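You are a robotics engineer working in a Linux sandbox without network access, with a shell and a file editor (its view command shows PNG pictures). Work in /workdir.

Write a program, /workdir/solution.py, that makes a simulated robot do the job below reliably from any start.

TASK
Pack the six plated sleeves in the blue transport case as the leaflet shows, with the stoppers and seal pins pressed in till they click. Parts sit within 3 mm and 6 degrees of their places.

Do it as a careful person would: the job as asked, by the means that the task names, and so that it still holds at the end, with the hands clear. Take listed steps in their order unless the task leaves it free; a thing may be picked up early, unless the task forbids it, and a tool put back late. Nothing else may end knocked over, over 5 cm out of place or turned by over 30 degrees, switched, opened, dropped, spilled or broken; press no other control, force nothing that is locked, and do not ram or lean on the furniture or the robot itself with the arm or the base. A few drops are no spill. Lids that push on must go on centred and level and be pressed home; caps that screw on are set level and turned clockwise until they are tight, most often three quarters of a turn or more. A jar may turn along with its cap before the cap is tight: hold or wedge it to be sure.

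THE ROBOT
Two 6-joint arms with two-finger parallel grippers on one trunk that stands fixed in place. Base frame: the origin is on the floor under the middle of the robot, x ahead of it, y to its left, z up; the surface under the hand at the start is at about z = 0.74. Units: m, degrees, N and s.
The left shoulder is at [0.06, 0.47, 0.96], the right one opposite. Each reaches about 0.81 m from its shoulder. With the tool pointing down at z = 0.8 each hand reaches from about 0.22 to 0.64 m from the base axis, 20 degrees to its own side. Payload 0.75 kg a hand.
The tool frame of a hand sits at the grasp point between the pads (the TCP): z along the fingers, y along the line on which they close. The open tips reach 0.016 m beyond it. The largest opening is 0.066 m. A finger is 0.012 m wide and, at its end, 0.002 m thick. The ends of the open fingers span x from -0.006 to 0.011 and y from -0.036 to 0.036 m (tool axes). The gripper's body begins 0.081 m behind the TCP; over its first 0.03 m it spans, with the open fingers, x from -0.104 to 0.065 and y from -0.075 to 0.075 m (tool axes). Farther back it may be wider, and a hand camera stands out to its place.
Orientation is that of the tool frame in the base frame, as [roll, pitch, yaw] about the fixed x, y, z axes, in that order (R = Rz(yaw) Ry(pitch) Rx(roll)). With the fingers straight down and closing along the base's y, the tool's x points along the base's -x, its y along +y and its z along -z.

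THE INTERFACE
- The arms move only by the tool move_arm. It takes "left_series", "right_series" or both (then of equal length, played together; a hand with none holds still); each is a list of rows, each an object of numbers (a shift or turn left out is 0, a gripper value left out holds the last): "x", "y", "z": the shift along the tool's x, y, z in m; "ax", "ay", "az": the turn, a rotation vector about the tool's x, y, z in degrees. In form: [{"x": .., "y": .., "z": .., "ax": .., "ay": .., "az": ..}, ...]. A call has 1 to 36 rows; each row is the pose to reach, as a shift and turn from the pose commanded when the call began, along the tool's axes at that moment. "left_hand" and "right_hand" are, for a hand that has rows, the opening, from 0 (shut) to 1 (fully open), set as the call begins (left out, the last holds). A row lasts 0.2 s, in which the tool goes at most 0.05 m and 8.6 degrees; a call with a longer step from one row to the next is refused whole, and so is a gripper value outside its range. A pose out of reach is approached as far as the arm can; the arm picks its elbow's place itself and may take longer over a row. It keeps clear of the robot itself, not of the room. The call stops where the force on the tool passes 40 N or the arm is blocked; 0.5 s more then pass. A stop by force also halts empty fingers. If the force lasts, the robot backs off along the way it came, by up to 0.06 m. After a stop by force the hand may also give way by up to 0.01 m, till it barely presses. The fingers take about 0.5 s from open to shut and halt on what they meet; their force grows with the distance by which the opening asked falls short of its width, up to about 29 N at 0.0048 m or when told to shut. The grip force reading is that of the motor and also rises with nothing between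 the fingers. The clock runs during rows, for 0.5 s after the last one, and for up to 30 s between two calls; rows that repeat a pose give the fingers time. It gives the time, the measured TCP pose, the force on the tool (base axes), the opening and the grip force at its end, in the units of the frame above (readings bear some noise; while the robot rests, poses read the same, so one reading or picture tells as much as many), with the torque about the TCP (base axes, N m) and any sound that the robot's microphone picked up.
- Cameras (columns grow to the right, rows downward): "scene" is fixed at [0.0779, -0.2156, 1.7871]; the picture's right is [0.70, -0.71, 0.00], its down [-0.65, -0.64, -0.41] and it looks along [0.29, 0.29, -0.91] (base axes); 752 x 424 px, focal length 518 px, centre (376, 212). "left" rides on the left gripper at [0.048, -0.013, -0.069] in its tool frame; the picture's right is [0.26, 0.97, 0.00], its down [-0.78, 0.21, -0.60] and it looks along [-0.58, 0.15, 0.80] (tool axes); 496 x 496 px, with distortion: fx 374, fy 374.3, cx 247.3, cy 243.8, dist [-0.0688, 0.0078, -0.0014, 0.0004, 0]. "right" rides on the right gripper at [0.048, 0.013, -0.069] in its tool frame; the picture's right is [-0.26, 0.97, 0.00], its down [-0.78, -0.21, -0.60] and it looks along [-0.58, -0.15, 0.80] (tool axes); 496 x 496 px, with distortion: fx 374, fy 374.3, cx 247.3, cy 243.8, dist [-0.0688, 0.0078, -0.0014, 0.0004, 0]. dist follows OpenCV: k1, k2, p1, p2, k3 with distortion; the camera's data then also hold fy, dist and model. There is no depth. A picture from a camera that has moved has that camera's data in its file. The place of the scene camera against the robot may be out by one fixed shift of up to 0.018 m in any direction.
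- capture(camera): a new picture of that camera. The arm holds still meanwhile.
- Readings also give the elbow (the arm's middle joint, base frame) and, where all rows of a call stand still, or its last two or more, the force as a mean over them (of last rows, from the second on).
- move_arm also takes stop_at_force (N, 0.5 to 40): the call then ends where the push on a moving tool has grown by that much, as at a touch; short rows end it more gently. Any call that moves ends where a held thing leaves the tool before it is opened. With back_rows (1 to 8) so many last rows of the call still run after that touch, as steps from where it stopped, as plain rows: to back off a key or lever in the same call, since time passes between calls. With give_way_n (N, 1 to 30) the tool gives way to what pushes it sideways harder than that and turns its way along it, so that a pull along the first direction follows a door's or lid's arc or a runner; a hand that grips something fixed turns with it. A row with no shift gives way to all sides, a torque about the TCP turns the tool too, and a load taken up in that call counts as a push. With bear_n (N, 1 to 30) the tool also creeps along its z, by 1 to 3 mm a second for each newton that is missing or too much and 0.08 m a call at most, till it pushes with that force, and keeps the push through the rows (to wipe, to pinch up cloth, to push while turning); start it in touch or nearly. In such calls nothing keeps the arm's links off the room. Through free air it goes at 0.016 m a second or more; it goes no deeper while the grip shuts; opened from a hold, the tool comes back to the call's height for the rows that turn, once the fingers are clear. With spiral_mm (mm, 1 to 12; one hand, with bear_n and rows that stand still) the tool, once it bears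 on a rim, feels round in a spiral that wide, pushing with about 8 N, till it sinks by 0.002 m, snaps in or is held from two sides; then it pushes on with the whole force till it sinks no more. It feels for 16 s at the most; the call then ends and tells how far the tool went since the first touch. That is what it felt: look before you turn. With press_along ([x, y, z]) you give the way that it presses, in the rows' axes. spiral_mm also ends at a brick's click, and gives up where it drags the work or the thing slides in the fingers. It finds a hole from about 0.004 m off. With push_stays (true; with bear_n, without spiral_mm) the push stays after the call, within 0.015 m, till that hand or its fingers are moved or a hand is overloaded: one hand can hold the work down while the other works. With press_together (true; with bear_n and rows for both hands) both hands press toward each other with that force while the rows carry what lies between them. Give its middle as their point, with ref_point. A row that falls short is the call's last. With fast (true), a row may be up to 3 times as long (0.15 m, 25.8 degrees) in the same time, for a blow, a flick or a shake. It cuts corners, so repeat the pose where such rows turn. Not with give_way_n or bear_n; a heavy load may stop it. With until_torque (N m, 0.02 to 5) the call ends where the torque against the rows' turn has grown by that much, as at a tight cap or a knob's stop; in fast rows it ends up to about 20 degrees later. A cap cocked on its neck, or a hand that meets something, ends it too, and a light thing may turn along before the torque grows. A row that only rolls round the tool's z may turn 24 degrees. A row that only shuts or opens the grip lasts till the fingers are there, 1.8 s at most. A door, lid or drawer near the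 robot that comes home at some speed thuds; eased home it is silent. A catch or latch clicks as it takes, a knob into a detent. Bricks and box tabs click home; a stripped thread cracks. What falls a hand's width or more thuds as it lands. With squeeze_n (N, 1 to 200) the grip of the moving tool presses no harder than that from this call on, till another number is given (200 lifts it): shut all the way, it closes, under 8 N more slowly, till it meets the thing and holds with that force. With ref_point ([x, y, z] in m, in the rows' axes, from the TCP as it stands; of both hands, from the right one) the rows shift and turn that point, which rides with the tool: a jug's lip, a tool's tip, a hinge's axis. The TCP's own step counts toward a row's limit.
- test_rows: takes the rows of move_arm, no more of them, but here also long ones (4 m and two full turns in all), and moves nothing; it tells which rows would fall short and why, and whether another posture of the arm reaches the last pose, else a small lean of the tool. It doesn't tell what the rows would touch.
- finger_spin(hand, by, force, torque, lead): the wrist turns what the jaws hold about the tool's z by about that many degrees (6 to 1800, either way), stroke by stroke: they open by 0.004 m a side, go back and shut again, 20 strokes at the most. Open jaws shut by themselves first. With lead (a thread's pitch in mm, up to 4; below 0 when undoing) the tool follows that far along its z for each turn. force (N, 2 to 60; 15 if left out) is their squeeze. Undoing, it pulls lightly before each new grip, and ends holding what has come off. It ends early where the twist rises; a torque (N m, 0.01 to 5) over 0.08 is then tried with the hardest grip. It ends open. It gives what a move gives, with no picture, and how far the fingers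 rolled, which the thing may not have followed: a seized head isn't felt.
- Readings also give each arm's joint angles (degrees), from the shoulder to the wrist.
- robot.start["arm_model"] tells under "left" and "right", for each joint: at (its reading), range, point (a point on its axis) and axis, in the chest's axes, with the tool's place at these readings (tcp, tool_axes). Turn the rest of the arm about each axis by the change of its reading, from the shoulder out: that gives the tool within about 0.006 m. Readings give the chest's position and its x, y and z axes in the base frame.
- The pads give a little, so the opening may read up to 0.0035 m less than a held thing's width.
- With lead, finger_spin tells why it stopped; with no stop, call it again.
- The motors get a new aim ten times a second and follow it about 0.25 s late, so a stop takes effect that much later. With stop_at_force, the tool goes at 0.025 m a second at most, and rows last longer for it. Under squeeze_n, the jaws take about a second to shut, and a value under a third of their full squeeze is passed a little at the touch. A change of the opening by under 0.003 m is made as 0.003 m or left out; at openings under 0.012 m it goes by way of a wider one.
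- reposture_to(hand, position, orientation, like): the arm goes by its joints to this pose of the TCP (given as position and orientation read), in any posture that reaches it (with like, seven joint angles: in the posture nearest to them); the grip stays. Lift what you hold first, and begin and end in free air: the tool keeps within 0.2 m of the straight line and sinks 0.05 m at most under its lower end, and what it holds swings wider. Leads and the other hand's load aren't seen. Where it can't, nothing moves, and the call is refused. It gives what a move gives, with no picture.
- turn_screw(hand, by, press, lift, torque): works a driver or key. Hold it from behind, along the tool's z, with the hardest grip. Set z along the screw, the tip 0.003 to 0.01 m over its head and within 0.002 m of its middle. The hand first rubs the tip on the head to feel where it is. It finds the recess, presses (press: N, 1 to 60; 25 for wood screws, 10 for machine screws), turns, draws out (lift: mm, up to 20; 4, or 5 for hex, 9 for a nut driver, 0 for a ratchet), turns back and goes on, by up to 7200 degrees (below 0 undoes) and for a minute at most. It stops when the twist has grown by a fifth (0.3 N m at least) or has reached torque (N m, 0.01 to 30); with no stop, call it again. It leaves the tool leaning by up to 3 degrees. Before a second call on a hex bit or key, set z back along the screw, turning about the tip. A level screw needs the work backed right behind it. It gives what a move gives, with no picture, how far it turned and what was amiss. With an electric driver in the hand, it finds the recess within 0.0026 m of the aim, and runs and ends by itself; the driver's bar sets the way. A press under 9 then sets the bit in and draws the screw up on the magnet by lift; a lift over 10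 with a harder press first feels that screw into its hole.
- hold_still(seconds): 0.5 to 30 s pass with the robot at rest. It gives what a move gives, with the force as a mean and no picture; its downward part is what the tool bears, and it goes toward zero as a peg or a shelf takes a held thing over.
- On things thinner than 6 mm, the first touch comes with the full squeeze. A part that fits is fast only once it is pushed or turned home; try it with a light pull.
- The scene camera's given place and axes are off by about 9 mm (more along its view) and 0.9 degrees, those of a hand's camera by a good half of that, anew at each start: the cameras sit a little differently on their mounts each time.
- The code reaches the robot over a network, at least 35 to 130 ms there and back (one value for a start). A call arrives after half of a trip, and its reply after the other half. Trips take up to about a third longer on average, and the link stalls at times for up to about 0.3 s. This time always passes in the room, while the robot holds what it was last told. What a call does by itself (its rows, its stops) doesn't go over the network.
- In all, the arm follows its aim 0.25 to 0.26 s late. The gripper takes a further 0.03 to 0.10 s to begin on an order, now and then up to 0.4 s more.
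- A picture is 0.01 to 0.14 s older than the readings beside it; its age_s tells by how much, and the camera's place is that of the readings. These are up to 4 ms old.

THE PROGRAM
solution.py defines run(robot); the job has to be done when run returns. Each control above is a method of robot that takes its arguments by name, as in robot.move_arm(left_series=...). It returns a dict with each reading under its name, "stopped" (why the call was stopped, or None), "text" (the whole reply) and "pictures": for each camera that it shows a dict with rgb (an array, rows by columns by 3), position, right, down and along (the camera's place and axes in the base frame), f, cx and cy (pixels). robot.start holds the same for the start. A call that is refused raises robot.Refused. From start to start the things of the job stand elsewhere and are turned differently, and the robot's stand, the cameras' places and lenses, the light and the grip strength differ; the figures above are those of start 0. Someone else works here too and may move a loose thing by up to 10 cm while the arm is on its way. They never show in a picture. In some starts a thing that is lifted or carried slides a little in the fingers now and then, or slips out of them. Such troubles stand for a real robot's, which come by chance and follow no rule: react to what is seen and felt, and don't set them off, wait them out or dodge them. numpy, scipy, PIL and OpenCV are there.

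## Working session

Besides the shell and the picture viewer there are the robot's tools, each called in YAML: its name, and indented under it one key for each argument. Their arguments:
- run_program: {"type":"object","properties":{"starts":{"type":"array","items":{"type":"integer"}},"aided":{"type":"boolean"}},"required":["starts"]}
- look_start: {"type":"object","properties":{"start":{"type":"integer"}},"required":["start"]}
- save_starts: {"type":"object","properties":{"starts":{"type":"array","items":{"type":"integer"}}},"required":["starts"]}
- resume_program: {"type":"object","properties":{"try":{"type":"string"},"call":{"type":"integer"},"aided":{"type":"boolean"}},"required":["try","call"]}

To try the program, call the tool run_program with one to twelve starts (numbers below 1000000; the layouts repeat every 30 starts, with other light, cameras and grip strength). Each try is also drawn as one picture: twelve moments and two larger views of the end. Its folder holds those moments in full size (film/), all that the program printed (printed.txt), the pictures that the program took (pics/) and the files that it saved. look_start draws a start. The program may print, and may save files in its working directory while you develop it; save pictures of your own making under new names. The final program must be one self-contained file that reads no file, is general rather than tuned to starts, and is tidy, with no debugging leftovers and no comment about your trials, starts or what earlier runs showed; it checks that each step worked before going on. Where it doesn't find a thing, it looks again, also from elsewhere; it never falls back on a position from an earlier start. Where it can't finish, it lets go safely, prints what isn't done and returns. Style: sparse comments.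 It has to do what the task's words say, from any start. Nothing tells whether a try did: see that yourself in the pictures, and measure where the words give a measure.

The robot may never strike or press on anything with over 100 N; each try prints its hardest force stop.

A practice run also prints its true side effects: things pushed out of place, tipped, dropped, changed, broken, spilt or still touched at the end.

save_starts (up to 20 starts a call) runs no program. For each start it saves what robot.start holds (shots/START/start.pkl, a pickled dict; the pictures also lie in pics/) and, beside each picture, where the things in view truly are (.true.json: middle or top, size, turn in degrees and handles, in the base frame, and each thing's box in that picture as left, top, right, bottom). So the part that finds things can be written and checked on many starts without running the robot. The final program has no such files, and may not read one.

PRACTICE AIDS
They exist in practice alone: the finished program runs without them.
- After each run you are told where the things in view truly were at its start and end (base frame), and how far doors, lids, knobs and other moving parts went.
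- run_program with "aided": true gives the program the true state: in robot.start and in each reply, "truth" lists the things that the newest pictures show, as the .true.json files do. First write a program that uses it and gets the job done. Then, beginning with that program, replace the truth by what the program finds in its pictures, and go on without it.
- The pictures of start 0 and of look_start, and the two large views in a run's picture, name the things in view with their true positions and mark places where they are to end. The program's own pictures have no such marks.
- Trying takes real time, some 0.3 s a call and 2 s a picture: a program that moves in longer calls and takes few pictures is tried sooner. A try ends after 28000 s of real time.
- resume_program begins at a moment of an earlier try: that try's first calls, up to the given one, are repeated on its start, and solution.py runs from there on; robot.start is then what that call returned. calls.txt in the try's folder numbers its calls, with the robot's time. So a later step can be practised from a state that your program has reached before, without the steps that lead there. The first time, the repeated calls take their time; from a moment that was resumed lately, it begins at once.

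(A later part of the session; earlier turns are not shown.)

```bash
cd /workdir && sed -n 420,860p solution.py
```

```text
        return self.holder.pose @ self.place if self.holder else self.place

    @pose.setter
    def pose(self, where):
        self.place = inv(self.holder.pose) @ where if self.holder else where

    @property
    def centre(self):
        return apply(self.pose, self.shape.centre)

    @property
    def fallen(self):
        return all(abs(lean_of(self.pose) - lean_of(rest)) > 30 for rest in self.shape.rests[:1])


def finger_solids(width):
    blade = np.vstack([box((-1.4, 8.8), (0, 1.7), (16,)), box((-21.3, 20.7), (5.7, 26.2), (-40.5,))])
    knuckle = lathe((9.5, 7), (9.5, 26), sides=20)[:, [0, 2, 1]] + [19.5, 0, -51]
    root = box((-26, 22), (6.5, 27), (-62, -41))
    return [s for solid in (blade, knuckle, root) for s in mirrored(solid * MM + [0, width * 0.505, 0], 1)]


CASE = Shape('case', 'blue', [
    box(68.7, 46.2, (0, 3)),
    *mirrored(np.vstack([box((66, 69), 44.6, (0, 34.8)), box((66, 67.15), 44.5, (40,))]), 0),
    *mirrored(np.vstack([box(66.9, (43.5, 46.4), (0, 34.8)), box(66.9, (43.5, 44.5), (40,))]), 1),
    *mirrored(box((66, 68.7), 46.2, (0, 20)), 0),
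    *mirrored(box((68, 73), 46.45, (16.7, 19.7)), 0), *mirrored(box(69, (46, 50.6), (16.7, 19.7)), 1),
    *mirrored(box((68, 109), 11.6, (0, 20)), 0)], weight=2)
LONG = Shape('long divider', 'white', [
    *mirrored(np.vstack([box((24.5, 65.5), 1.5, (0, 31)), box((26.4, 65.5), 1.5, (34,))]), 0),
    np.vstack([box(20.5, 1.5, (0, 31)), box(18.6, 1.5, (34,))]), box(65.5, 1.5, (0, 17))])
SHORT = Shape('short divider', 'white', [
    *mirrored(np.vstack([box((2, 43), 1.5, (3, 34)), box((3.9, 43), 1.5, (0,))]), 0), box(43, 1.5, (17, 34))])
SLEEVE = Shape('sleeve', 'gold', [lathe((16.3, 0), (17.05, 0.7), (17.05, 57.4), (16.4, 58))], weight=1.4)
BORE = Shape('bore', 'dark', [lathe((11, 56.9), (11, 57))])
STOPPER = Shape('stopper', 'green', [lathe((9.7, 0), (10.3, 2), (10.3, 10.5)), lathe((15.05, 10.5), (15.05, 11.6)),
                                     lathe((6.7, 11.6), (6.7, 25.3), (6, 26))])
HOOD = Shape('hood', 'blue', [rounded(35, 8, (64, 88), 3), *mirrored(box((73, 109.3), 11.6, (0, 3.7)), 0),
                              *mirrored(box((73, 75), 11.6, (0, 18)), 0)], [box(73.2, 50.3, (0, 64.5))], weight=1.6)
CLOSED = Shape('case', 'blue', [s / MM for s in CASE.solids] + [s / MM + [0, 0, 20] for s in HOOD.solids], [HOOD.plain[0] / MM + [0, 0, 20]])
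PIN = Shape('seal pin', 'red', [lathe((8.95, 15), (8.95, 31.4), (7, 33.1), sides=12), lathe((2.2, 0), (3.9, 1.8), (3.9, 15))])
RACK = Shape('rack', 'brown', [box(75.1, 50.1, (0, 18))])
BLOCK = Shape('pin block', 'brown', [box(40, 15, (0, 20))])
LEAFLET = Shape('leaflet', 'white', [np.vstack([box((0, 130), 210, (0,)), box((115, 130), 210, (265,))])])

DIVIDERS = LONG, SHORT
SMALL = SLEEVE, STOPPER, PIN
ORDER = LONG, SHORT, SLEEVE, STOPPER, HOOD, PIN


def resting(shape, *turns, yaws=(0,)):
    """Poses in which a shape stands on z = 0."""
    return [turn('z', yaw) @ shift(z=-apply(T, shape.corners)[:, 2].min()) @ T for T in turns for yaw in yaws]


UPRIGHT, ON_SIDE, UPSIDE_DOWN = turn('y', (0, 90, 180))
for kind in (CASE, CLOSED, HOOD, RACK, BLOCK):
    kind.rests = resting(kind, UPRIGHT, yaws=range(0, 180, 10))
SLEEVE.rests, SLEEVE.falls = resting(SLEEVE, UPRIGHT), resting(SLEEVE, ON_SIDE, yaws=range(0, 360, 20))
SLEEVE.perches = [shift(z=z) @ rest for z in (0, 0.02, 0.038) for rest in resting(SLEEVE, *turn('y', (25, 48, 70, 90)), yaws=range(0, 360, 30))]
STOPPER.rests, STOPPER.falls = resting(STOPPER, UPRIGHT), resting(STOPPER, *turn('y', (62, 121.4)), yaws=range(0, 360, 30))
PIN.rests, PIN.falls = resting(PIN, ON_SIDE, yaws=range(0, 360, 20)), resting(PIN, UPSIDE_DOWN)


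# ---------------------------------------------------------------- pictures

COLOURS = {
    'blue': lambda u, v, light: (v - 0.5 * u - np.clip(0.4 + 0.6 * light, 0.53, 0.66)) / 0.15,
    'green': lambda u, v, light: np.minimum(-u - 0.36, 0.35 - v) / 0.15,
    'red': lambda u, v, light: (u - 0.45) / 0.15,
    'gold': lambda u, v, light: np.minimum(-v - 1.6 * u - 0.13, u + 0.3) / 0.08,
    'brown': lambda u, v, light: np.min([u - 0.055, 0.4 - u, (v + 1.6 * u + 0.1) / 2], 0) / 0.035,
    'wood': lambda u, v, light: np.minimum(0.16 - np.hypot(u, v), (light - 0.55) / 2) / 0.05,
    'black': lambda u, v, light: (0.6 - light) / 0.1,
    'dark': lambda u, v, light: (0.33 - light) / 0.1,
    'white': lambda u, v, light: np.min([v - 0.11, 0.66 - v + 0.5 * u, 0.05 - u, (light - 0.42) / 2], 0) / 0.07,
}
BORDER, GLARE = 14, 215


def sample(image, uv):
    uv = uv.astype(np.float32)
    return cv2.remap(image, uv[..., 0], uv[..., 1], cv2.INTER_LINEAR)


def chroma(rgb):
    logs = np.log(np.maximum(rgb, 0) + 4)
    return logs[..., 0] - logs[..., 1], logs[..., 2] - logs[..., 1]


def wood_colour(image):
    """Chroma and brightness of the table top in a picture that shows much of it."""
    pixels = image[::3, ::3].reshape(-1, 3)
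    pixels = pixels[pixels.max(1) > 60]
    uv = np.array(chroma(pixels)).T
    counts, us, vs = np.histogram2d(*uv.T, (18, 22), [[-0.02, 0.34], [-0.58, -0.14]])
    i, j = np.unravel_index(cv2.GaussianBlur(counts, (0, 0), 1).argmax(), counts.shape)
    near = norm(uv - [us[i] + 0.01, vs[j] + 0.01], axis=1) < 0.06
    return np.r_[np.median(uv[near], 0), np.median(pixels[near, 1])] if near.sum() > 1500 else None


class View:
    """An undistorted picture of a hand camera."""

    def __init__(self, arm, picture, of_fingers=False):
        self.arm, self.q = arm, arm.q
        self.focal = np.array([picture['f'], picture['fy']])
        self.middle = np.array([picture['cx'], picture['cy']]) + BORDER
        K = np.array([[picture['f'], 0, picture['cx']], [0, picture['fy'], picture['cy']], [0, 0, 1]])
        rows, columns = picture['rgb'].shape[:2]
        mx, my = cv2.initUndistortRectifyMap(K, np.array(picture['dist'], float), None, K + np.outer([BORDER, BORDER, 0], [0, 0, 1]),
                                             (columns + 2 * BORDER, rows + 2 * BORDER), cv2.CV_32FC1)
        self.image = cv2.GaussianBlur(cv2.remap(picture['rgb'], mx, my, cv2.INTER_CUBIC).astype(np.float32), (0, 0), 0.7)
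        self.free = ((mx > 1) & (my > 1) & (mx < columns - 2) & (my < rows - 2)).astype(np.float32)
        if not of_fingers:
            self.free[cv2.dilate(self.paint(finger_solids(arm.width), inv(arm.mount)), np.ones((9, 9))) > 0] = 0
        wood = wood_colour(self.image)
        if wood is not None:
            arm.woods.append(wood)
        self.update()

    def update(self):
        self.pose = self.arm.tool(self.q) @ self.arm.mount
        self.from_world = inv(self.pose)

    def pixels(self, C):
        return C[..., :2] / np.maximum(C[..., 2:], 1e-3) * self.focal + self.middle

    def ground(self, uv, z):
        ray = self.pose[:3, :3] @ np.r_[(uv - self.middle) / self.focal, 1]
        return self.pose[:3, 3] + ray * (z - self.pose[2, 3]) / min(ray[2], -0.05)

    def paint(self, solids, T, scale=1):
        mask = np.zeros(self.free[::scale, ::scale].shape, np.uint8)
        for solid in solids:
            uv = np.clip(self.pixels(apply(T, solid)) / scale, -2e4, 2e4)
            cv2.fillConvexPoly(mask, cv2.convexHull(np.round(uv * 16).astype(np.int32)), 1, shift=4)
        return mask

    def score(self, colour, rgb):
        """From -1 to 1: how surely these pixels have that colour."""
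        wood = np.median(self.arm.woods, 0)
        u, v = chroma(rgb)
        return np.clip(COLOURS[colour](u - wood[0], v - wood[1], rgb[..., 1] / wood[2]), -1, 1)

    def contour(self, shape, T, step=4):
        """Points of the shape on its outline, and the outline's normals in the picture."""
        hulls, points, normals, owners = [], [], [], []
        for solid in shape.solids:
            C = apply(T, solid)
            if C[:, 2].min() < 0.008:
                continue
            uv = self.pixels(C)
            i = cv2.convexHull(uv.astype(np.float32), returnPoints=False)[:, 0]
            j = np.roll(i, -1)
            length = norm(uv[j] - uv[i], axis=1) + 1e-9
            n = (uv[j] - uv[i])[:, ::-1] * [1, -1] / length[:, None]
            n *= np.sign((n * (uv[i] - uv[i].mean(0))).sum())
            run = np.r_[0, np.cumsum(length)]
            t = np.arange(step / 2, run[-1], step)
            e = np.searchsorted(run, t) - 1
            a = (t - run[e]) / length[e]
            a = a * C[i[e], 2] / (a * C[i[e], 2] + (1 - a) * C[j[e], 2])
            points.append(solid[i[e]] + (solid[j[e]] - solid[i[e]]) * a[:, None])
            normals.append(n[e])
            owners.append(np.full(len(e), len(hulls)))
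            hulls.append((n, (n * uv[i]).sum(1)))
        if not hulls:
            return np.zeros((0, 3)), np.zeros((0, 2))
        X, N, owner = map(np.concatenate, (points, normals, owners))
        uv = self.pixels(apply(T, X))
        keep = self.shows(uv)
        X, N, owner, outside = X[keep], N[keep], owner[keep], (uv + 2 * N)[keep]
        keep = np.ones(len(X), bool)
        for k, (n, d) in enumerate(hulls):
            keep &= (owner == k) | ((outside @ n.T - d).max(1) > 0)
        return X[keep], N[keep]

    def shows(self, uv):
        i = np.clip(np.round(uv), 0, np.array(self.free.shape[::-1]) - 1).astype(int)
        return self.free[i[..., 1], i[..., 0]] * (i > 0).all(-1) > 0

    def covered(self, part):
        solids = [s for s in part.shape.solids + part.shape.plain if apply(self.from_world @ part.pose, s)[:, 2].max() > 0.02]
        return cv2.dilate(self.paint(solids, self.from_world @ part.pose, 2), np.ones((5, 5))) > 0

    def guess(self, shape, rest, uv, area, signed):
        """Slides a resting pose over a patch: how well it matches, and where."""
        middle = apply(rest, shape.solids[0].mean(0))
        at = self.ground(uv, TABLE + middle[2])
        if not in_area(at):
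            return None
        for _ in range(2):
            mask = self.paint(shape.solids, self.from_world @ shift(*(at - middle)) @ rest, 2)
            if not 0.15 < area / max(mask.sum(), 1) < 5:
                return None
            template = 2.0 * mask - cv2.dilate(mask, np.ones((7, 7)))
            x, y, w, h = cv2.boundingRect((template != 0).astype(np.uint8))
            r = int(0.45 * max(w, h))
            window = np.pad(signed, r)[y:y + h + 2 * r, x:x + w + 2 * r]
            match = cv2.matchTemplate(window, template[y:y + h, x:x + w].astype(np.float32), cv2.TM_CCORR)
            uv = uv + 2 * (np.array(np.unravel_index(match.argmax(), match.shape))[::-1] - r)
            at = self.ground(uv, TABLE + middle[2])
        return (match.max(), shift(*(at - middle)) @ rest) if in_area(at) else None

    def edges(self, shape, where, others, reach):
        """Outline points with a colour edge nearby: points, normals, edge places and the number sought."""
        T = self.from_world @ where
        X, N = self.contour(shape, T)
        eye, P = self.pose[:3, 3], apply(where, X)
        keep = ~hidden(apply(inv(where), eye), X, shape.planes[len(shape.solids):], 0.0012)
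        lone = keep.copy()
        for other in others:
            in_line = blocks(other, eye, eye + (P - eye) * 3, 0.0012)
            if in_line.any():
                keep &= ~(in_line if other.shape.colour == shape.colour else blocks(other, eye, P, 0.0012))
                lone &= ~in_line | (other.shape.colour == 'blue')
        X, N, lone = X[keep], N[keep], lone[keep]
        if len(X) < 4:
            return X[:0], N[:0], np.zeros(0), 0
        uv, t = self.pixels(apply(T, X)), np.arange(-reach - 4, reach + 5)
        at = uv[:, None] + N[:, None] * t[:, None]
        rgb = sum(sample(self.image, at + k * N[:, None, ::-1] * [1, -1]) for k in (-1.2, 0, 1.2)) / 3
        windows = np.lib.stride_tricks.sliding_window_view
        free = windows(sample(self.free, at) > 0.99, 8, 1).all(2)
        score = self.score(shape.colour, rgb)
        if shape.colour == 'gold':
            # Glare burns the plating out to white.
            score = np.maximum(score, np.minimum((rgb[..., 1] - GLARE) / 12, 1))
        steps = windows(score, 8, 1) @ np.repeat([1., -1.], 4) * free
        if shape.colour in ('gold', 'white', 'red'):
            against_case = windows(self.score('blue', rgb), 8, 1) @ np.repeat([-1., 1.], 4) * free
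            steps = np.maximum(steps, against_case * lone[:, None])
        k, row = np.argmax(steps - 0.06 * abs(t[3:-4] + 0.5), 1), np.arange(len(X))
        good = steps[row, k] > 4.2
        run = rgb[row[:, None], k[:, None] + np.arange(8)]
        inner, outer = run[:, :2].mean(1), run[:, -2:].mean(1)
        d = inner - outer - 0.7 * (inner - outer).mean(1, keepdims=True)
        share = ((run - outer[:, None]) * d[:, None]).sum(2) / (((inner - outer) * d).sum(1)[:, None] + 1e-6)
        edge = (N * uv).sum(1) + t[k] + np.clip(share, -0.3, 1.3).sum(1) - 0.5
        return X[good], N[good], edge[good], int((good | free[:, reach]).sum())


def in_area(point):
    return 0.2 < point[0] < 0.85 and abs(point[1]) < 0.68


def hidden(eye, ends, solids, margin):
    """Which lines of sight pass through any of the solids, given by their planes."""
    out = np.zeros(len(ends), bool)
    for planes in solids:
        a = planes[:, :3] @ eye + planes[:, 3] - margin
        b = ends @ planes[:, :3].T + planes[:, 3] - margin
        t = a / np.where(a == b, 1e-12, a - b)
        enter = np.where(a > 0, np.where(b < 0, t, 2), 0).max(1)
        out |= enter < np.where((b > 0) & (a <= 0), t, 1).min(1)
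    return out


def blocks(part, eye, ends, margin):
    rays, towards = ends - eye, part.centre - eye
    t = np.clip(rays @ towards / (rays * rays).sum(1), 0, 1)
    near = norm(rays * t[:, None] - towards, axis=1) < part.shape.radius + margin
    if near.any():
        back = inv(part.pose)
        near[near] = hidden(apply(back, eye), apply(back, ends[near]), part.shape.planes, margin)
    return near


class Fit:
    """Pose of a shape whose outline matches the views; doubt is the prior's covariance in the given frame."""

    def __init__(self, shape, where, views, others, frame, doubt, reaches=(16, 8, 4, 3), view_doubt=spread(0.3, 0.1)):
        x, local, prior = np.zeros(6), inv(frame) @ where, np.linalg.inv(doubt)
        for reach in reaches:
            found = [view.edges(shape, frame @ twist(x) @ local, others, reach) for view in views]
            sigma = max(reach / 4, 0.6)
            for _ in range(4):
                H, g, misses, moved = prior.copy(), prior @ x, [], twist(x) @ local
                for view, (X, N, edge, _) in zip(views, found):
                    T, P = view.from_world @ frame, apply(moved, X)
                    C = apply(T, P)
                    miss, pull = (N * view.pixels(C)).sum(1) - edge, N * view.focal
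                    slope = np.c_[pull, -(pull * C[:, :2]).sum(1) / C[:, 2]] / C[:, 2:] @ T[:3, :3]
                    J = np.c_[slope, np.cross(P, slope)]
                    weighted = J.T * 0.2 / (sigma ** 2 + miss ** 2)
                    soften = np.linalg.inv(np.eye(6) + weighted @ J @ view_doubt)
                    H, g = H + soften @ weighted @ J, g + soften @ weighted @ miss
                    misses.append(miss)
                x = untwist(twist(-np.linalg.solve(H, g)) @ twist(x))
        self.pose, self.doubt = frame @ twist(x) @ local, np.linalg.inv(H)
        self.information = H - prior
        self.sought = sum(f[3] for f in found)
        self.hits = int((abs(np.concatenate(misses)) < 1.3).sum())
        self.share, self.merit = self.hits / max(self.sought, 1), self.hits - 0.5 * self.sought
        self.absent = self.sought > (45 if shape in (CASE, CLOSED) else 24) and self.share < 0.35


def search(shape, views, known, verify, perched=False):
    """Yields fits for patches of the shape's colour that no known part explains."""
    for view in views:
        signed = (view.score(shape.colour, view.image) * view.free)[::2, ::2].astype(np.float32)
        for part in known:
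            signed[view.covered(part)] = 0
        patches = cv2.morphologyEx((signed > 0.3).astype(np.uint8), cv2.MORPH_OPEN, np.ones((2, 2)))
        _, labels, stats, middles = cv2.connectedComponentsWithStats(patches)
        for k in 1 + np.argsort(-stats[1:, 4])[:12]:
            if stats[k, 4] < 12 or signed[labels == k].mean() < 0.3:
                continue
            guesses = []
            for rests in [shape.perches[k::4] for k in range(4)] if perched else (shape.rests, shape.falls):
                tried = [view.guess(shape, rest, 2 * middles[k], stats[k, 4], signed) for rest in rests]
                guesses += sorted(filter(None, tried), key=lambda guess: -guess[0])[:4]
            fits = [verify(view, where) for score, where in guesses if score > 0.8 * max(guess[0] for guess in guesses)]
            if any(fits):
                best = max((fit for fit in fits if fit), key=lambda fit: fit.merit)
                signed[view.covered(Part(shape, best.pose))] = 0
                yield best


def wrong_way_up(sleeve, views, others):
    """Whether the cross holes and the groove, which lie by the castellated end, show in the sleeve's lower half."""
    angle, z = grid(np.arange(0, 360, 5), np.arange(4, 54.5, 0.5) * MM)
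    outward = apply(turn('z', angle), [1, 0, 0])
    points, marks = apply(sleeve.pose, outward * 0.017 + np.outer(z, [0, 0, 1])), np.zeros(101)
    for view in views:
        rays, uv = view.pose[:3, 3] - points, view.pixels(apply(view.from_world, points))
        seen = view.shows(uv) & ((outward @ sleeve.pose[:3, :3].T * rays).sum(1) > 0.45 * norm(rays, axis=1))
        for other in others:
            seen &= ~blocks(other, view.pose[:3, 3], points, 0.002)
        lines = np.log(sample(view.image[..., 1], uv.reshape(72, -1, 2)).clip(4))[seen.reshape(72, -1).all(1)]
        marks += np.clip(np.median(lines, 1, keepdims=True) - lines - 0.15, 0, 0.6).sum(0) if len(lines) else 0
    return marks[4:40].sum() > marks[-40:-4].sum()


GROUND = np.stack(np.meshgrid(np.arange(0.1, 0.898, 0.004), np.arange(-0.7, 0.698, 0.004), [TABLE], indexing='ij'), -1)[:, :, 0]


def from_above(views, colour, excused=()):
    """Mean score of a colour over the plane of the table; what the excused parts cover counts faintly in its favour."""
    total, count = 0, 0.01
    for view in views:
        uv = np.clip(view.pixels(apply(view.from_world, GROUND)), 0, 999)
        score, weight = view.score(colour, sample(view.image, uv)), 1.0 * view.shows(uv)
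        if excused:
            covered = sample(np.any([view.covered(part) for part in excused], 0).astype(np.float32), uv / 2) > 0
            score[covered], weight[covered] = 1, 0.1 * weight[covered]
        total, count = total + weight * score, count + weight
    return (total / count).astype(np.float32)


# ---------------------------------------------------------------- calibration

CALIBRATION_DOUBT = np.r_[0.8, 0.8, 0.8, 2.5, 2.5, 2.5, [0.0012] * 3, 0.004, 0.009, 0.004, [0.002] * 3, [0.003] * 3, [0.3] * 3]


def calibrate(arms, sightings, place):
    """Fits both arms' errors and the case's place (x, y, yaw) to sightings of it; gives the place and the misses."""
    def misses(z):
        out = [z[:42] / np.tile(CALIBRATION_DOUBT, 2)]
        for arm, x in zip(arms, z[:42].reshape(2, -1)):
            arm.calibrate(x)
            mine = [s[1:] for s in sightings if s[0] is arm]
            if mine:
                q, seen, weight = map(np.array, zip(*mine))
                error = untwist(inv(arm.tool(q) @ arm.mount @ seen) @ on_table(*z[42:]))
                error = (weight @ error[..., None])[..., 0]
                out.append((error / (1 + (error ** 2).sum(1, keepdims=True) / 25) ** 0.25).ravel())
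        return np.concatenate(out)

    scale = np.r_[CALIBRATION_DOUBT, CALIBRATION_DOUBT, 0.01, 0.01, 2]
    start = np.r_[arms[0].calibration, arms[1].calibration, place]
    best = least_squares(lambda z: misses(z * scale), start / scale, method='lm', xtol=1e-5, ftol=1e-5).x * scale
    return best[42:], norm(misses(best)[42:].reshape(-1, 6), axis=1)


def sighting(view, fit):
    soft = fit.information @ np.linalg.inv(np.eye(6) + spread(0.25, 0.12) @ fit.information)
    values, vectors = np.linalg.eigh((soft + soft.T) / 2)
    return view.arm, view.q, view.from_world @ fit.pose, np.sqrt(np.maximum(values, 0))[:, None] * vectors.T


def find_mount(arm, views):
    """Fits the camera's place on the hand to the outline of the fingers."""
    doubt = spread((6, 6, 10), 0.5)
    for k, (view, width) in enumerate(views + views):
        fingers = Shape('fingers', 'black', [s / MM for s in finger_solids(width)[:4]])
        fit = Fit(fingers, view.pose @ inv(arm.mount), [view], [], view.pose, doubt,
                  (48, 24, 12, 6, 3) if k == 0 else (12, 6, 3), spread(0.15, 0.03))
        if fit.hits > 60:
            arm.mount, doubt = inv(fit.pose) @ view.pose, fit.doubt
    return doubt[0, 0] < MM ** 2


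# ---------------------------------------------------------------- free space

MARGINS = np.array([1.5, 4, 8, 15]) * MM
CELL, ORIGIN, CELLS = 0.0015, np.array([0.0, -0.8]), (660, 1070)


def wire(solid, step):
    """Points along the edges of a solid with eight corners, ordered as box gives them."""
    pairs = [(i, i | bit) for i in range(8) for bit in (1, 2, 4) if not i & bit]
    return np.vstack([np.linspace(solid[i], solid[j], int(norm(solid[i] - solid[j]) / step) + 2) for i, j in pairs])


BLADE = wire(np.vstack([box((-1.6, 9), (0, 1.9), (16,)), box((-22, 21), (5.7, 26.2), (-41,))]), 4.5) * MM
KNUCKLE = wire(box((-27, 31), (6, 28), (-62, -43)), 15) * MM
BODY = np.vstack([wire(box((-37, 41), 77, (-98, -68)), 20), wire(box((41, 66), 25, (-100, -70)), 25),
                  wire(box((-120, -37), 26, (-150, -92)), 28), wire(box(28, 28, (-230, -100)), 45)]) * MM


def hand_points(width):
    finger = np.vstack([BLADE, KNUCKLE]) + [0, width / 2, 0]
    return np.vstack(mirrored(finger, 1)), BODY


@functools.cache
def skin(shape, step=0.008):
    """Points that outline a shape closely enough for collision and sight tests."""
    points = []
    for solid in shape.solids + shape.plain:
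        low, high = solid.min(0), solid.max(0)
        inside = np.array(grid(*[np.linspace(a, b, int((b - a) / 0.02) + 3)[1:-1] for a, b in zip(low[:2], high)], low[2:3])).T
        points += [wire(solid, step) if len(solid) == 8 else solid, inside]
    points = np.vstack(points)
    return points[np.unique(np.round(points / step * 1.5), axis=0, return_index=True)[1]]


class Terrain:
    """Height maps of the parts, grown by each of the margins, and a map of where things may be set down."""

    def __init__(self, parts, top=None):
        self.top = top
        self.maps = np.full((len(MARGINS),) + CELLS, TABLE + 0.0012, np.float32)
        for part in parts:
            if part.patches is None or not np.array_equal(part.patches[0], part.pose):
                part.patches = part.pose.copy(), list(self.patches(part))
            for window, heights in part.patches[1]:
                self.maps[window] = np.maximum(self.maps[window], heights)
```

```bash
cd /workdir && sed -n 860,1260p solution.py
```

```text
                self.maps[window] = np.maximum(self.maps[window], heights)

    @staticmethod
    def patches(part):
        for solid, planes in zip(part.shape.solids + part.shape.plain, part.shape.planes):
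            corners, planes = apply(part.pose, solid), planes @ inv(part.pose)
            low, high = (np.clip((c[:2] - ORIGIN) / CELL, 0, CELLS).astype(int)
                         for c in (corners.min(0) - 0.022, corners.max(0) + 0.022))
            x, y = (ORIGIN[k] + CELL * np.arange(low[k], high[k], dtype=np.float32) for k in (0, 1))
            top = np.zeros((len(MARGINS), len(x), len(y)), np.float32) + corners[:, 2].max() + MARGINS[:, None, None]
            bottom = np.zeros_like(top)
            for a, b, c, d in planes:
                z = (MARGINS[:, None, None] - a * x[:, None] - b * y - d) / (c if abs(c) > 1e-4 else 1e-4)
                top, bottom = (np.minimum(top, z), bottom) if c > -1e-4 else (top, np.maximum(bottom, z))
            yield np.s_[:, low[0]:high[0], low[1]:high[1]], np.where(top > bottom, top, 0)

    def room(self, poses, points):
        """For each pose, how many of the margins its points keep."""
        rooms, points = np.zeros(len(poses), int), np.c_[points, np.ones(len(points))].T.astype(np.float32)
        for k in range(0, len(poses), 200):
            x, y, z = (shift(*-ORIGIN) @ poses[k:k + 200])[:, :3].astype(np.float32).swapaxes(0, 1) @ points
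            i, j = (np.clip(c / CELL + 0.5, 0, n - 1).astype(int) for c, n in zip((x, y), CELLS))
            rooms[k:k + 200] = (z > self.maps.reshape(len(MARGINS), -1).take(i * CELLS[1] + j, 1)).all(-1).sum(0)
        return rooms

    def bears(self, poses, points):
        cells = np.round((apply(poses, points) - GROUND[0, 0])[..., :2] / 0.004).astype(int)
        i, j = np.moveaxis(np.clip(cells, 0, np.array(self.top.shape) - 1), -1, 0)
        return self.top[i, j].all(-1)

    def hand_room(self, poses, width):
        fingers, body = hand_points(width)
        room = self.room(poses, body)
        room = np.where(room > 2, room, 0)
        room[room > 0] = np.minimum(room[room > 0], self.room(poses[room > 0], fingers))
        return room


# ---------------------------------------------------------------- knowing the table

ON_TABLE = spread((10, 10, 0.6), (0.25, 0.25, 15))
PERCHED = spread(12, 15)
IN_RACK = spread((3, 3, 0.5), (1.5, 1.5, 1))
UNSEEN = Part(Shape('anything', None, [box((100, 990), 790, (0, 110)), box((670, 990), 790, (0, 280))]), on_table(0, 0))
STAND = Part(Shape('stand', None, [box((0, 205), 790, (0, 92)), *mirrored(box((0, 140), (300, 640), (0, 125)), 1),
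                                   *mirrored(box((0, 125), (405, 535), (0, 260)), 1)]), on_table(0, 0))
WANTED = {HOOD: 1, RACK: 1, BLOCK: 1, SLEEVE: 6, STOPPER: 6, PIN: 2, LONG: 1, SHORT: 2}


class Scene:
    """Where things are, and how to move the hands among them."""

    def __init__(self, robot):
        self.robot = robot
        self.arms = [Arm(robot, 'left'), Arm(robot, 'right')]
        self.parts, self.case, self.top = [UNSEEN], None, None
        self.sightings = []

    def all(self, shape):
        return [part for part in self.parts if part.shape is shape]

    def packed(self, shape):
        return [part for part in self.all(shape) if part.holder]

    def loose(self, shape):
        return [part for part in self.all(shape) if not part.holder]

    def held(self):
        return [arm.load for arm in self.arms if arm.load]

    def others(self, *parts):
        return [part for part in self.parts if part not in parts and part is not UNSEEN]

    def terrain(self, *without):
        gone = [*without, *self.held()]
        return Terrain([STAND] + [part for part in self.parts if part not in gone and part.holder not in gone], self.top)

    def route(self, arm, T, terrain):
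        """Joint angles up, across and down to a pose, no higher than is needed."""
        here = arm.tool()
        points = np.vstack(hand_points(arm.width) + ((apply(arm.grasp, skin(arm.load.shape)),) if arm.load else ()))
        for lift in (0, 0.01, 0.02, 0.035, 0.05, 0.07, 0.1, 0.13, 0.17, 0.22, 0.28):
            top = max(here[2, 3], T[2, 3]) + lift
            up, down = (arm.climb(P, np.linspace(0, top - P[2, 3], int((top - P[2, 3] + 0.014) / 0.015) + 1)) for P in (here, T))
            up, down = (folded(path, min(max(up[-1, 2], down[-1, 2]), STRETCHED)) for path in (up, down))
            span = max(abs(down[-1] - up[-1]) / [3, 3, 4, 6, 6, 7])
            across = up[-1] + np.outer(ease(int(span) + 1), down[-1] - up[-1])
            swept = arm.tool(np.linspace(up[-1], down[-1], 3 * int(span) + 2))
            safe = norm((T - here)[:2, 3]) < 0.09 or apply(swept, points)[..., 2].min() > TABLE + 0.066
            if safe and terrain.room(swept, points).min() == len(MARGINS):
                break
        return [*up[1:], *across, *down[-2::-1]]

    def travel(self, arm, T, width=None):
        for other in self.arms:
            if other is not arm and not other.parked:
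                self.park(other)
        arm.parked = False
        for _ in range(3):
            if arm.follow(self.route(arm, T, self.terrain()), learn=arm.in_step, width=width):
                return arm.in_step or arm.sync()
        raise Trouble(f'the {arm.side} arm is blocked')

    def park(self, arm):
        T = shift(*arm.shoulder[:2], 1.0) @ turn('z', -5 * arm.sign) @ shift(0.25) @ aim(0, 0)
        if arm.follow(self.route(arm, T, self.terrain()), learn=arm.in_step) and not arm.in_step:
            arm.sync()
        arm.parked = True

    def see(self, arm, of_fingers=False):
        view = View(arm, self.robot.capture(camera=arm.side)['pictures'][arm.side], of_fingers)
        if arm.load:
            arm.load.pose = arm.tool(view.q) @ arm.grasp
        return view

    def vantages(self, arm, part, turns, distances, width, where=None):
        """Reachable, free tool poses that show a part: poses, shares in sight and distances."""
        points = apply(part.pose if where is None else where, skin(part.shape))
        points = points[::len(points) // 60 + 1]
        k, d, up, side = grid(range(len(turns)), distances, (-0.05, -0.25, -0.42), (-0.2, 0, 0.2))
        ray = np.c_[side, up, np.ones(len(up))]
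        aimed = apply(arm.mount, ray / norm(ray, axis=1, keepdims=True) * d[:, None])
        T = shift(*points.mean(0)) @ pose(turns[k, :3, :3]) @ shift(*-aimed.T)
        q = arm.joints(T)
        keep = (arm.slack(q) > 4) & (q[:, 4] > 17) & (arm.headroom(T) > 0)
        keep[keep] = self.terrain().hand_room(T[keep], width) == len(MARGINS)
        if arm.load and keep.any():
            keep[keep] = self.terrain().room(T[keep], apply(arm.grasp, skin(arm.load.shape))) == len(MARGINS)
        T, d = T[keep], d[keep]
        local = apply(inv(T), points).reshape(-1, 3)
        C = apply(inv(arm.mount), local)
        shown = (abs(C[:, :2]).max(1) < 0.62 * C[:, 2])
        screens = [Part(Shape('fingers', 'black', [s / MM for s in finger_solids(width)]), np.eye(4))]
        for screen in screens + ([Part(arm.load.shape, arm.grasp)] if arm.load else []):
            shown[shown] = ~blocks(screen, arm.mount[:3, 3], local[shown], 0.001)
        shown = shown.reshape(len(T), len(points))
        best = np.argsort(d - shown.mean(1))[:max(40, len(turns))]
        for i in best:
            for other in self.others(part, arm.load):
                if other.holder is not part:
                    shown[i] &= ~blocks(other, apply(T[i] @ arm.mount, np.zeros(3)), points, 0)
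        return T[best], shown[best].mean(1), d[best]

    def facing(self, arm, point):
        return np.degrees(np.arctan2(*(point - arm.shoulder)[1::-1]))

    def tour(self, arm, part, count, distances):
        """Views of a part from postures that differ as much as they can."""
        azimuth, tilt, lean, roll = grid((-30, 0, 30), (-15, 0, 15, 30, 45), (-10, 10), (-80, -40, 0, 40, 80, 130, -130))
        turns = aim(self.facing(arm, part.centre) + azimuth, tilt) @ turn('x', lean) @ turn('z', roll)
        T, shares, _ = self.vantages(arm, part, turns, distances, arm.width)
        T = T[shares >= 0.8 * shares.max(initial=0)]
        q, chosen = arm.joints(T) * [3, 2, 1.5, 1, 1.5, 0.8], [0]
        for _ in range(min(count, len(T)) - 1):
            chosen.append(norm(q[:, None] - q[chosen], axis=2).min(1).argmax())
        for i in sorted(chosen[:len(T)], key=lambda i: q[i, 5]):
            self.travel(arm, T[i])
            yield self.see(arm)

    def overview(self, swing=0):
        views = []
        for arm in self.arms:
            for azimuth, r in ((10, 0.25), (-20, 0.25), (-48, 0.25), (-72, 0.3), (-55, 0.47), (-30, 0.45), (-5, 0.45)):
                T = shift(*arm.shoulder[:2], 1.0) @ turn('z', arm.sign * azimuth + swing / 3) @ shift(r) @ aim(swing, 0)
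                self.travel(arm, T, None if arm.load else OPENING)
                views.append(self.see(arm))
        return views

    def learn_hands(self):
        for arm in self.arms:
            self.park(arm)
        for arm in self.arms:
            views = []
            for azimuth, width in ((-20, OPENING), (-5, 0.03), (10, 0.008), (-40, 0.045), (-60, OPENING)):
                self.travel(arm, shift(*arm.shoulder[:2], 0.95) @ turn('z', arm.sign * azimuth) @ shift(0.28) @ aim(0, -10), width)
                views.append((self.see(arm, of_fingers=True), arm.width))
            if not arm.woods or not find_mount(arm, views):
                raise Trouble(f'the {arm.side} camera shows no table or no fingers')

    def sight_case(self, view, rough=False):
        """Adds a sighting of the case, if the view gives a good one."""
        where = self.case.pose
        if rough:
            signed = (view.score('blue', view.image) * view.free)[::2, ::2].astype(np.float32)
            uv = view.pixels(apply(view.from_world @ where, CASE.solids[0].mean(0)))
            guess = view.guess(CASE, pose(where[:3, :3]), uv, view.paint(CASE.solids, view.from_world @ where, 2).sum(), signed)
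            where = guess[1] if guess else where
        fit = Fit(CASE, where, [view], [], where, spread(15, 4), (20, 10, 5, 3, 3), spread(0, 0))
        if fit.hits > 70 and fit.share > 0.7:
            self.sightings.append(sighting(view, fit))
            return fit

    def recalibrate(self, views):
        place, misses = calibrate(self.arms, self.sightings, [*self.case.pose[:2, 3], yaw_of(self.case.pose)])
        self.case.pose = on_table(*place)
        for view in views:
            view.update()
        return misses

    def learn_arms(self, views):
        """Calibrates the arms on the case; tells whether all sightings agree, as they do if it stood still."""
        def verify(view, where):
            fit = Fit(CASE, where, [view], [], where, spread((20, 20, 12), (3, 3, 10)), (20, 10, 5, 3))
            return fit if fit.hits > 90 and fit.share > 0.7 and abs(fit.pose[2, 3] - TABLE) < 0.04 else None

        found = next(search(CASE, views, [], verify), None)
        if found is None:
            return False
        self.case, self.sightings = Part(CASE, on_table(*found.pose[:2, 3], yaw_of(found.pose))), []
        for arm in self.arms[::-1]:
            for view in self.tour(arm, self.case, 12, (0.24, 0.28, 0.33)):
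                if self.sight_case(view, rough=True) and len(self.sightings) % 4 == 0:
                    self.recalibrate([])
            if sum(s[0] is arm for s in self.sightings) < 5:
                return False
        self.recalibrate(views)
        for view in views:
            self.sight_case(view)
        return np.percentile(self.recalibrate(views), 90) < 6

    def find_leaflet(self, views):
        (x, y, _), white, best = GROUND[100:].reshape(-1, 3).T, from_above(views, 'white')[100:], (0,)
        for yaw in range(-30, 31):
            u, v, _ = apply(turn('z', -yaw), np.c_[np.array(grid(range(-40, 41), range(-62, 63))).T * 4, np.zeros(81 * 125)]).T
            template = np.where((0 < u) & (abs(v) < 210), 1, -1) * (abs(u) < 24) * (abs(v) < 245)
            match = cv2.filter2D(white, -1, template.reshape(81, 125).astype(np.float32), borderType=cv2.BORDER_CONSTANT)[:75]
            best = max(best, (match.max(), x[match.argmax()], y[match.argmax()], yaw))
        return [Part(LEAFLET, on_table(*best[1:]))] if best[0] > 500 else []

    def find_top(self, views):
        """Maps the table top, less a rim along its edges and round unknown things."""
        bare = cv2.medianBlur((from_above(views, 'wood', self.others()) > 0.8).astype(np.uint8), 9)
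        self.top = cv2.distanceTransform(bare, cv2.DIST_L2, 3) * 0.004 > 0.026

    def settled_fit(self, shape, where, views, others, doubt=ON_TABLE):
        centre = apply(where, shape.centre)
        views = [v for v in views if norm(v.pose[:3, 3] - centre) < 0.6 and
                 v.shows(v.pixels(apply(v.from_world @ where, shape.corners))).any()]
        views = sorted(views, key=lambda v: norm(v.pose[:3, 3] - centre))[:6]
        return Fit(shape, where, views, others, shift(*centre), doubt) if views else None

    def discover(self, shape, views, perched=False):
        """Adds the parts of a shape that are still missing and that the views show on the table, or perched on something."""
        known, found = self.others(), []
        doubt, hits = (PERCHED, 60) if perched else (ON_TABLE, 16)

        def rivals(where):
            return [part for part in found if norm(part.centre - apply(where, shape.centre)) < 0.022]

        def verify(_, where):
            fit = self.settled_fit(shape, where, views, known + [part for part in found if part not in rivals(where)], doubt)
            return fit if fit and fit.hits >= hits and fit.share > 0.55 else None

        masked = [part for part in known if not (perched and part.shape in (CASE, *DIVIDERS))]
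        for fit in search(shape, views, masked, verify, perched):
            part, beaten = Part(shape, fit.pose), rivals(fit.pose)
            part.merit = fit.merit
            if all(rival.merit < part.merit for rival in beaten) and all(norm(part.centre - old.centre) > 0.015 for old in self.all(shape)):
                found = [other for other in found if other not in beaten] + [part]
        for part in sorted(found, key=lambda part: -part.merit)[:self.lacking(shape)]:
            if shape is SLEEVE and part.fallen and wrong_way_up(part, views, known + [other for other in found if other is not part]):
                part.pose = part.pose @ shift(*2 * shape.centre) @ UPSIDE_DOWN
            self.parts.append(part)

    def find_dividers(self, views):
        """Dividers are too thin to be searched for; they are tried in the slots of the rack."""
        for rack in self.all(RACK):
            options = []
            for yaw in (0, 180):
                options.append([])
                for shape, slots in ((LONG, (0.035,)), (SHORT, (0, -0.035))):
                    places = [rack.pose @ turn('z', yaw) @ shift(0, y, 0.008) for y in slots]
                    fits = [self.settled_fit(shape, where, views, self.others(), IN_RACK) for where in places
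                            if all(norm((part.pose - where)[:2, 3]) > 0.02 for part in self.loose(shape))]
                    fits = sorted((fit for fit in fits if fit and fit.hits > 15 and fit.share > 0.3), key=lambda fit: -fit.merit)
                    options[-1] += [(shape, fit) for fit in fits[:self.lacking(shape)]]
            best = max(options, key=lambda fits: sum(fit.hits - 0.3 * fit.sought for _, fit in fits))
            self.parts += [Part(shape, fit.pose) for shape, fit in best]

    def lacking(self, shape):
        return WANTED[shape] - len(self.all(shape))

    def take_stock(self, views):
        """Looks for whatever is missing; tells whether all is there."""
        for shape in WANTED:
            if self.lacking(shape) and shape not in DIVIDERS:
                self.discover(shape, views)
        if any(map(self.lacking, DIVIDERS)):
            self.find_dividers(views)
        return not any(map(self.lacking, WANTED))

    def survey(self):
        self.learn_hands()
        for swing in (0, 30, -30, 0):
            views = self.overview(swing)
            if self.learn_arms(views):
                break
        else:
            raise Trouble('the cameras do not make out the case')
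        self.parts += [self.case] + self.find_leaflet(views)
        for swing in (30, -30):
            if self.take_stock(views):
                break
            views += self.overview(swing)
        else:
            self.take_stock(views)
        self.parts.remove(UNSEEN)
        self.find_top(views)


# ---------------------------------------------------------------- grasps and moves

TIP = np.array([3.7, 0, 16]) * MM
FLOOR, PLUGGED = 0.004, 0.048
CARRY = 3.5
SKEWS = 0, -7, 7, -14, 14, -21, 21, -28, 28, -35, 35


class Grips:
    """Ways to hold a shape: tool poses in its frame, their costs, and the turns that leave it the same."""

    def __init__(self, ways, spins, width, opening, rise, roll=0):
        x, y, z, azimuth, tilt, self.cost = np.array(ways, float).T
        self.poses = shift(x * MM, y * MM, z * MM) @ aim(azimuth, tilt) @ turn('z', roll) @ shift(*-TIP)
        self.spins = turn('z', np.array(spins, float))
        self.width, self.loose, self.opening, self.rise = np.array([width, min(width + 10, opening), opening, rise]) * MM


def sine(degrees):
    return abs(np.sin(np.radians(degrees)))


def steepness(tilt):
    return (tilt / 40) ** 2 + 0.3 * (tilt < 0)


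def across(z, beyond, tilts):
    """Grasps from the side or from below, for a round part that has fallen over."""
    return [(beyond * np.sin(np.radians(t)), 0, z, 0, t, 2) for tilt in tilts for t in (tilt, -tilt)]


TILTS, ROUND = np.r_[-55:50:5, 47.5:61:2.5], range(0, 360, 10)
GRIPS = {
    CASE: Grips([(x, -45, 29, 0, t, steepness(t) / 2 + abs(x) / 30) for x in (-45, 0, 45) for t in TILTS if t * x > -1500 and t * x < 2100] +
                [(-67.5, y, 29, 90, t, steepness(t) / 2 + 1.5) for y in (-22, 22) for t in TILTS if -800 < t * y < 1100] +
                [(x, -45, 29, 180, t, steepness(t) / 2 + abs(x) / 30) for x in (-45, 0, 45) for t in TILTS if t * x < 1500 and t * x > -2100] +
                [(-67.5, y, 29, -90, t, steepness(t) / 2 + 1.5) for y in (-22, 22) for t in TILTS if -1100 < t * y < 800],
                (0, 180), 3, 20, 30),
    LONG: Grips([(x, 0, 24, 0, t, steepness(t) + c) for x, c in ((0, 0), (-11, 0), (-34, 0.5), (-44, 1.2), (11, 0.3)) for t in TILTS],
                (0, 180), 3, 18, 50),
    SHORT: Grips([(x, 0, 24, 0, t, steepness(t) + c) for x, c in ((-14, 0), (-20, 0.1), (14, 0.6), (20, 0.7)) for t in TILTS],
                 (0, 180), 3, 18, 50),
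    SLEEVE: Grips([(0, 0, 50, 0, t, steepness(t)) for t in TILTS] + across(29, 6, (35, 42, 48, 55, 70, 90, 110, 130)), ROUND, 34, 50, 70),
    STOPPER: Grips([(0, 0, 15 + 4 * sine(t), 0, t, steepness(t)) for t in TILTS] + across(21.5, 2, (70, 80, 90)), ROUND, 13.4, 30, 30),
    HOOD: Grips([(x, 0, 69 + 4 * sine(t), 0, t, steepness(t) + abs(x) / 15) for x in (0, -18) for t in TILTS], (0, 180), 16, 36, 65),
    # Seen end-on, a pin hides its shank: such grasps are the last resort.
    PIN: Grips([(1.5 * np.sin(np.radians(t)), 0, 24, 0, t, abs(abs(t) - 40) / 30 + 25 * (-65 < t < 0)) for t in range(-140, 141, 5)],
               ROUND, 17.3, 32, 30),
}
ENDWISE = Grips([(-short * np.sign(t), 0, 29, 0, t, short / 8) for short in (0, 6) for t in (-90, 90)], ROUND, 56.5, 66, 40, roll=90)


class Move:
    """One arm takes a part with a grasp and puts it at a pose: a goal, or a spot on the way."""

    def __init__(self, arm, part, choice, skew, target, goal, cost):
        self.arm, self.part, self.choice, self.skew = arm, part, choice, skew
        self.target, self.goal, self.cost = target, goal, cost
        self.grasp = part.grips.spins[choice[1]] @ part.grips.poses[choice[0]]
        self.opening = opening(part.grips, skew)

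    def reach(self, where):
        """The pose of the tool for taking the part from a pose."""
        return skewed(where @ self.grasp, self.skew)


def skewed(T, degrees):
    return about(apply(T, TIP), degrees) @ T if degrees else T


def opening(grips, skew):
    return min(grips.opening + abs(skew) * 0.0008, OPENING)


def strain(arm, T, width, rise, terrain):
    """How awkward each tool pose is; infinite if it is out of reach or in collision."""
    cost = np.full(T.shape[:-2], np.inf)
    ok = (T[..., 2, 2] < -0.45) & (arm.headroom(T) > 0)
    q = arm.joints(T[ok])
    reached = (arm.slack(q) > 2) & (arm.slack(arm.joints(shift(z=rise) @ T[ok])) > 0)
    ok[ok], q = reached, q[reached]
    cost[ok] = (np.array([np.inf, 1.5, 0.5, 0.15, 0])[terrain.hand_room(T[ok], width)]
                + (np.maximum(78 - q[:, 2], 0) / 24) ** 2 + (np.maximum(q[:, 1] - 52, 0) / 12) ** 2
                + (np.maximum(32 - q[:, 4], 0) / 14) ** 2 + (q[:, 3] / 70) ** 2 + (q[:, 5] / 150) ** 2
                + (np.maximum(0.025 - arm.headroom(T[ok]), 0) / 0.02) ** 2)
    return cost


def holds(arm, grips, states, terrain, width, skew=0):
    """For each pose of a part and each grasp: the least cost, and the spin that gives it."""
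    T = np.asarray(states)[:, None, None] @ grips.spins @ grips.poses[:, None]
```

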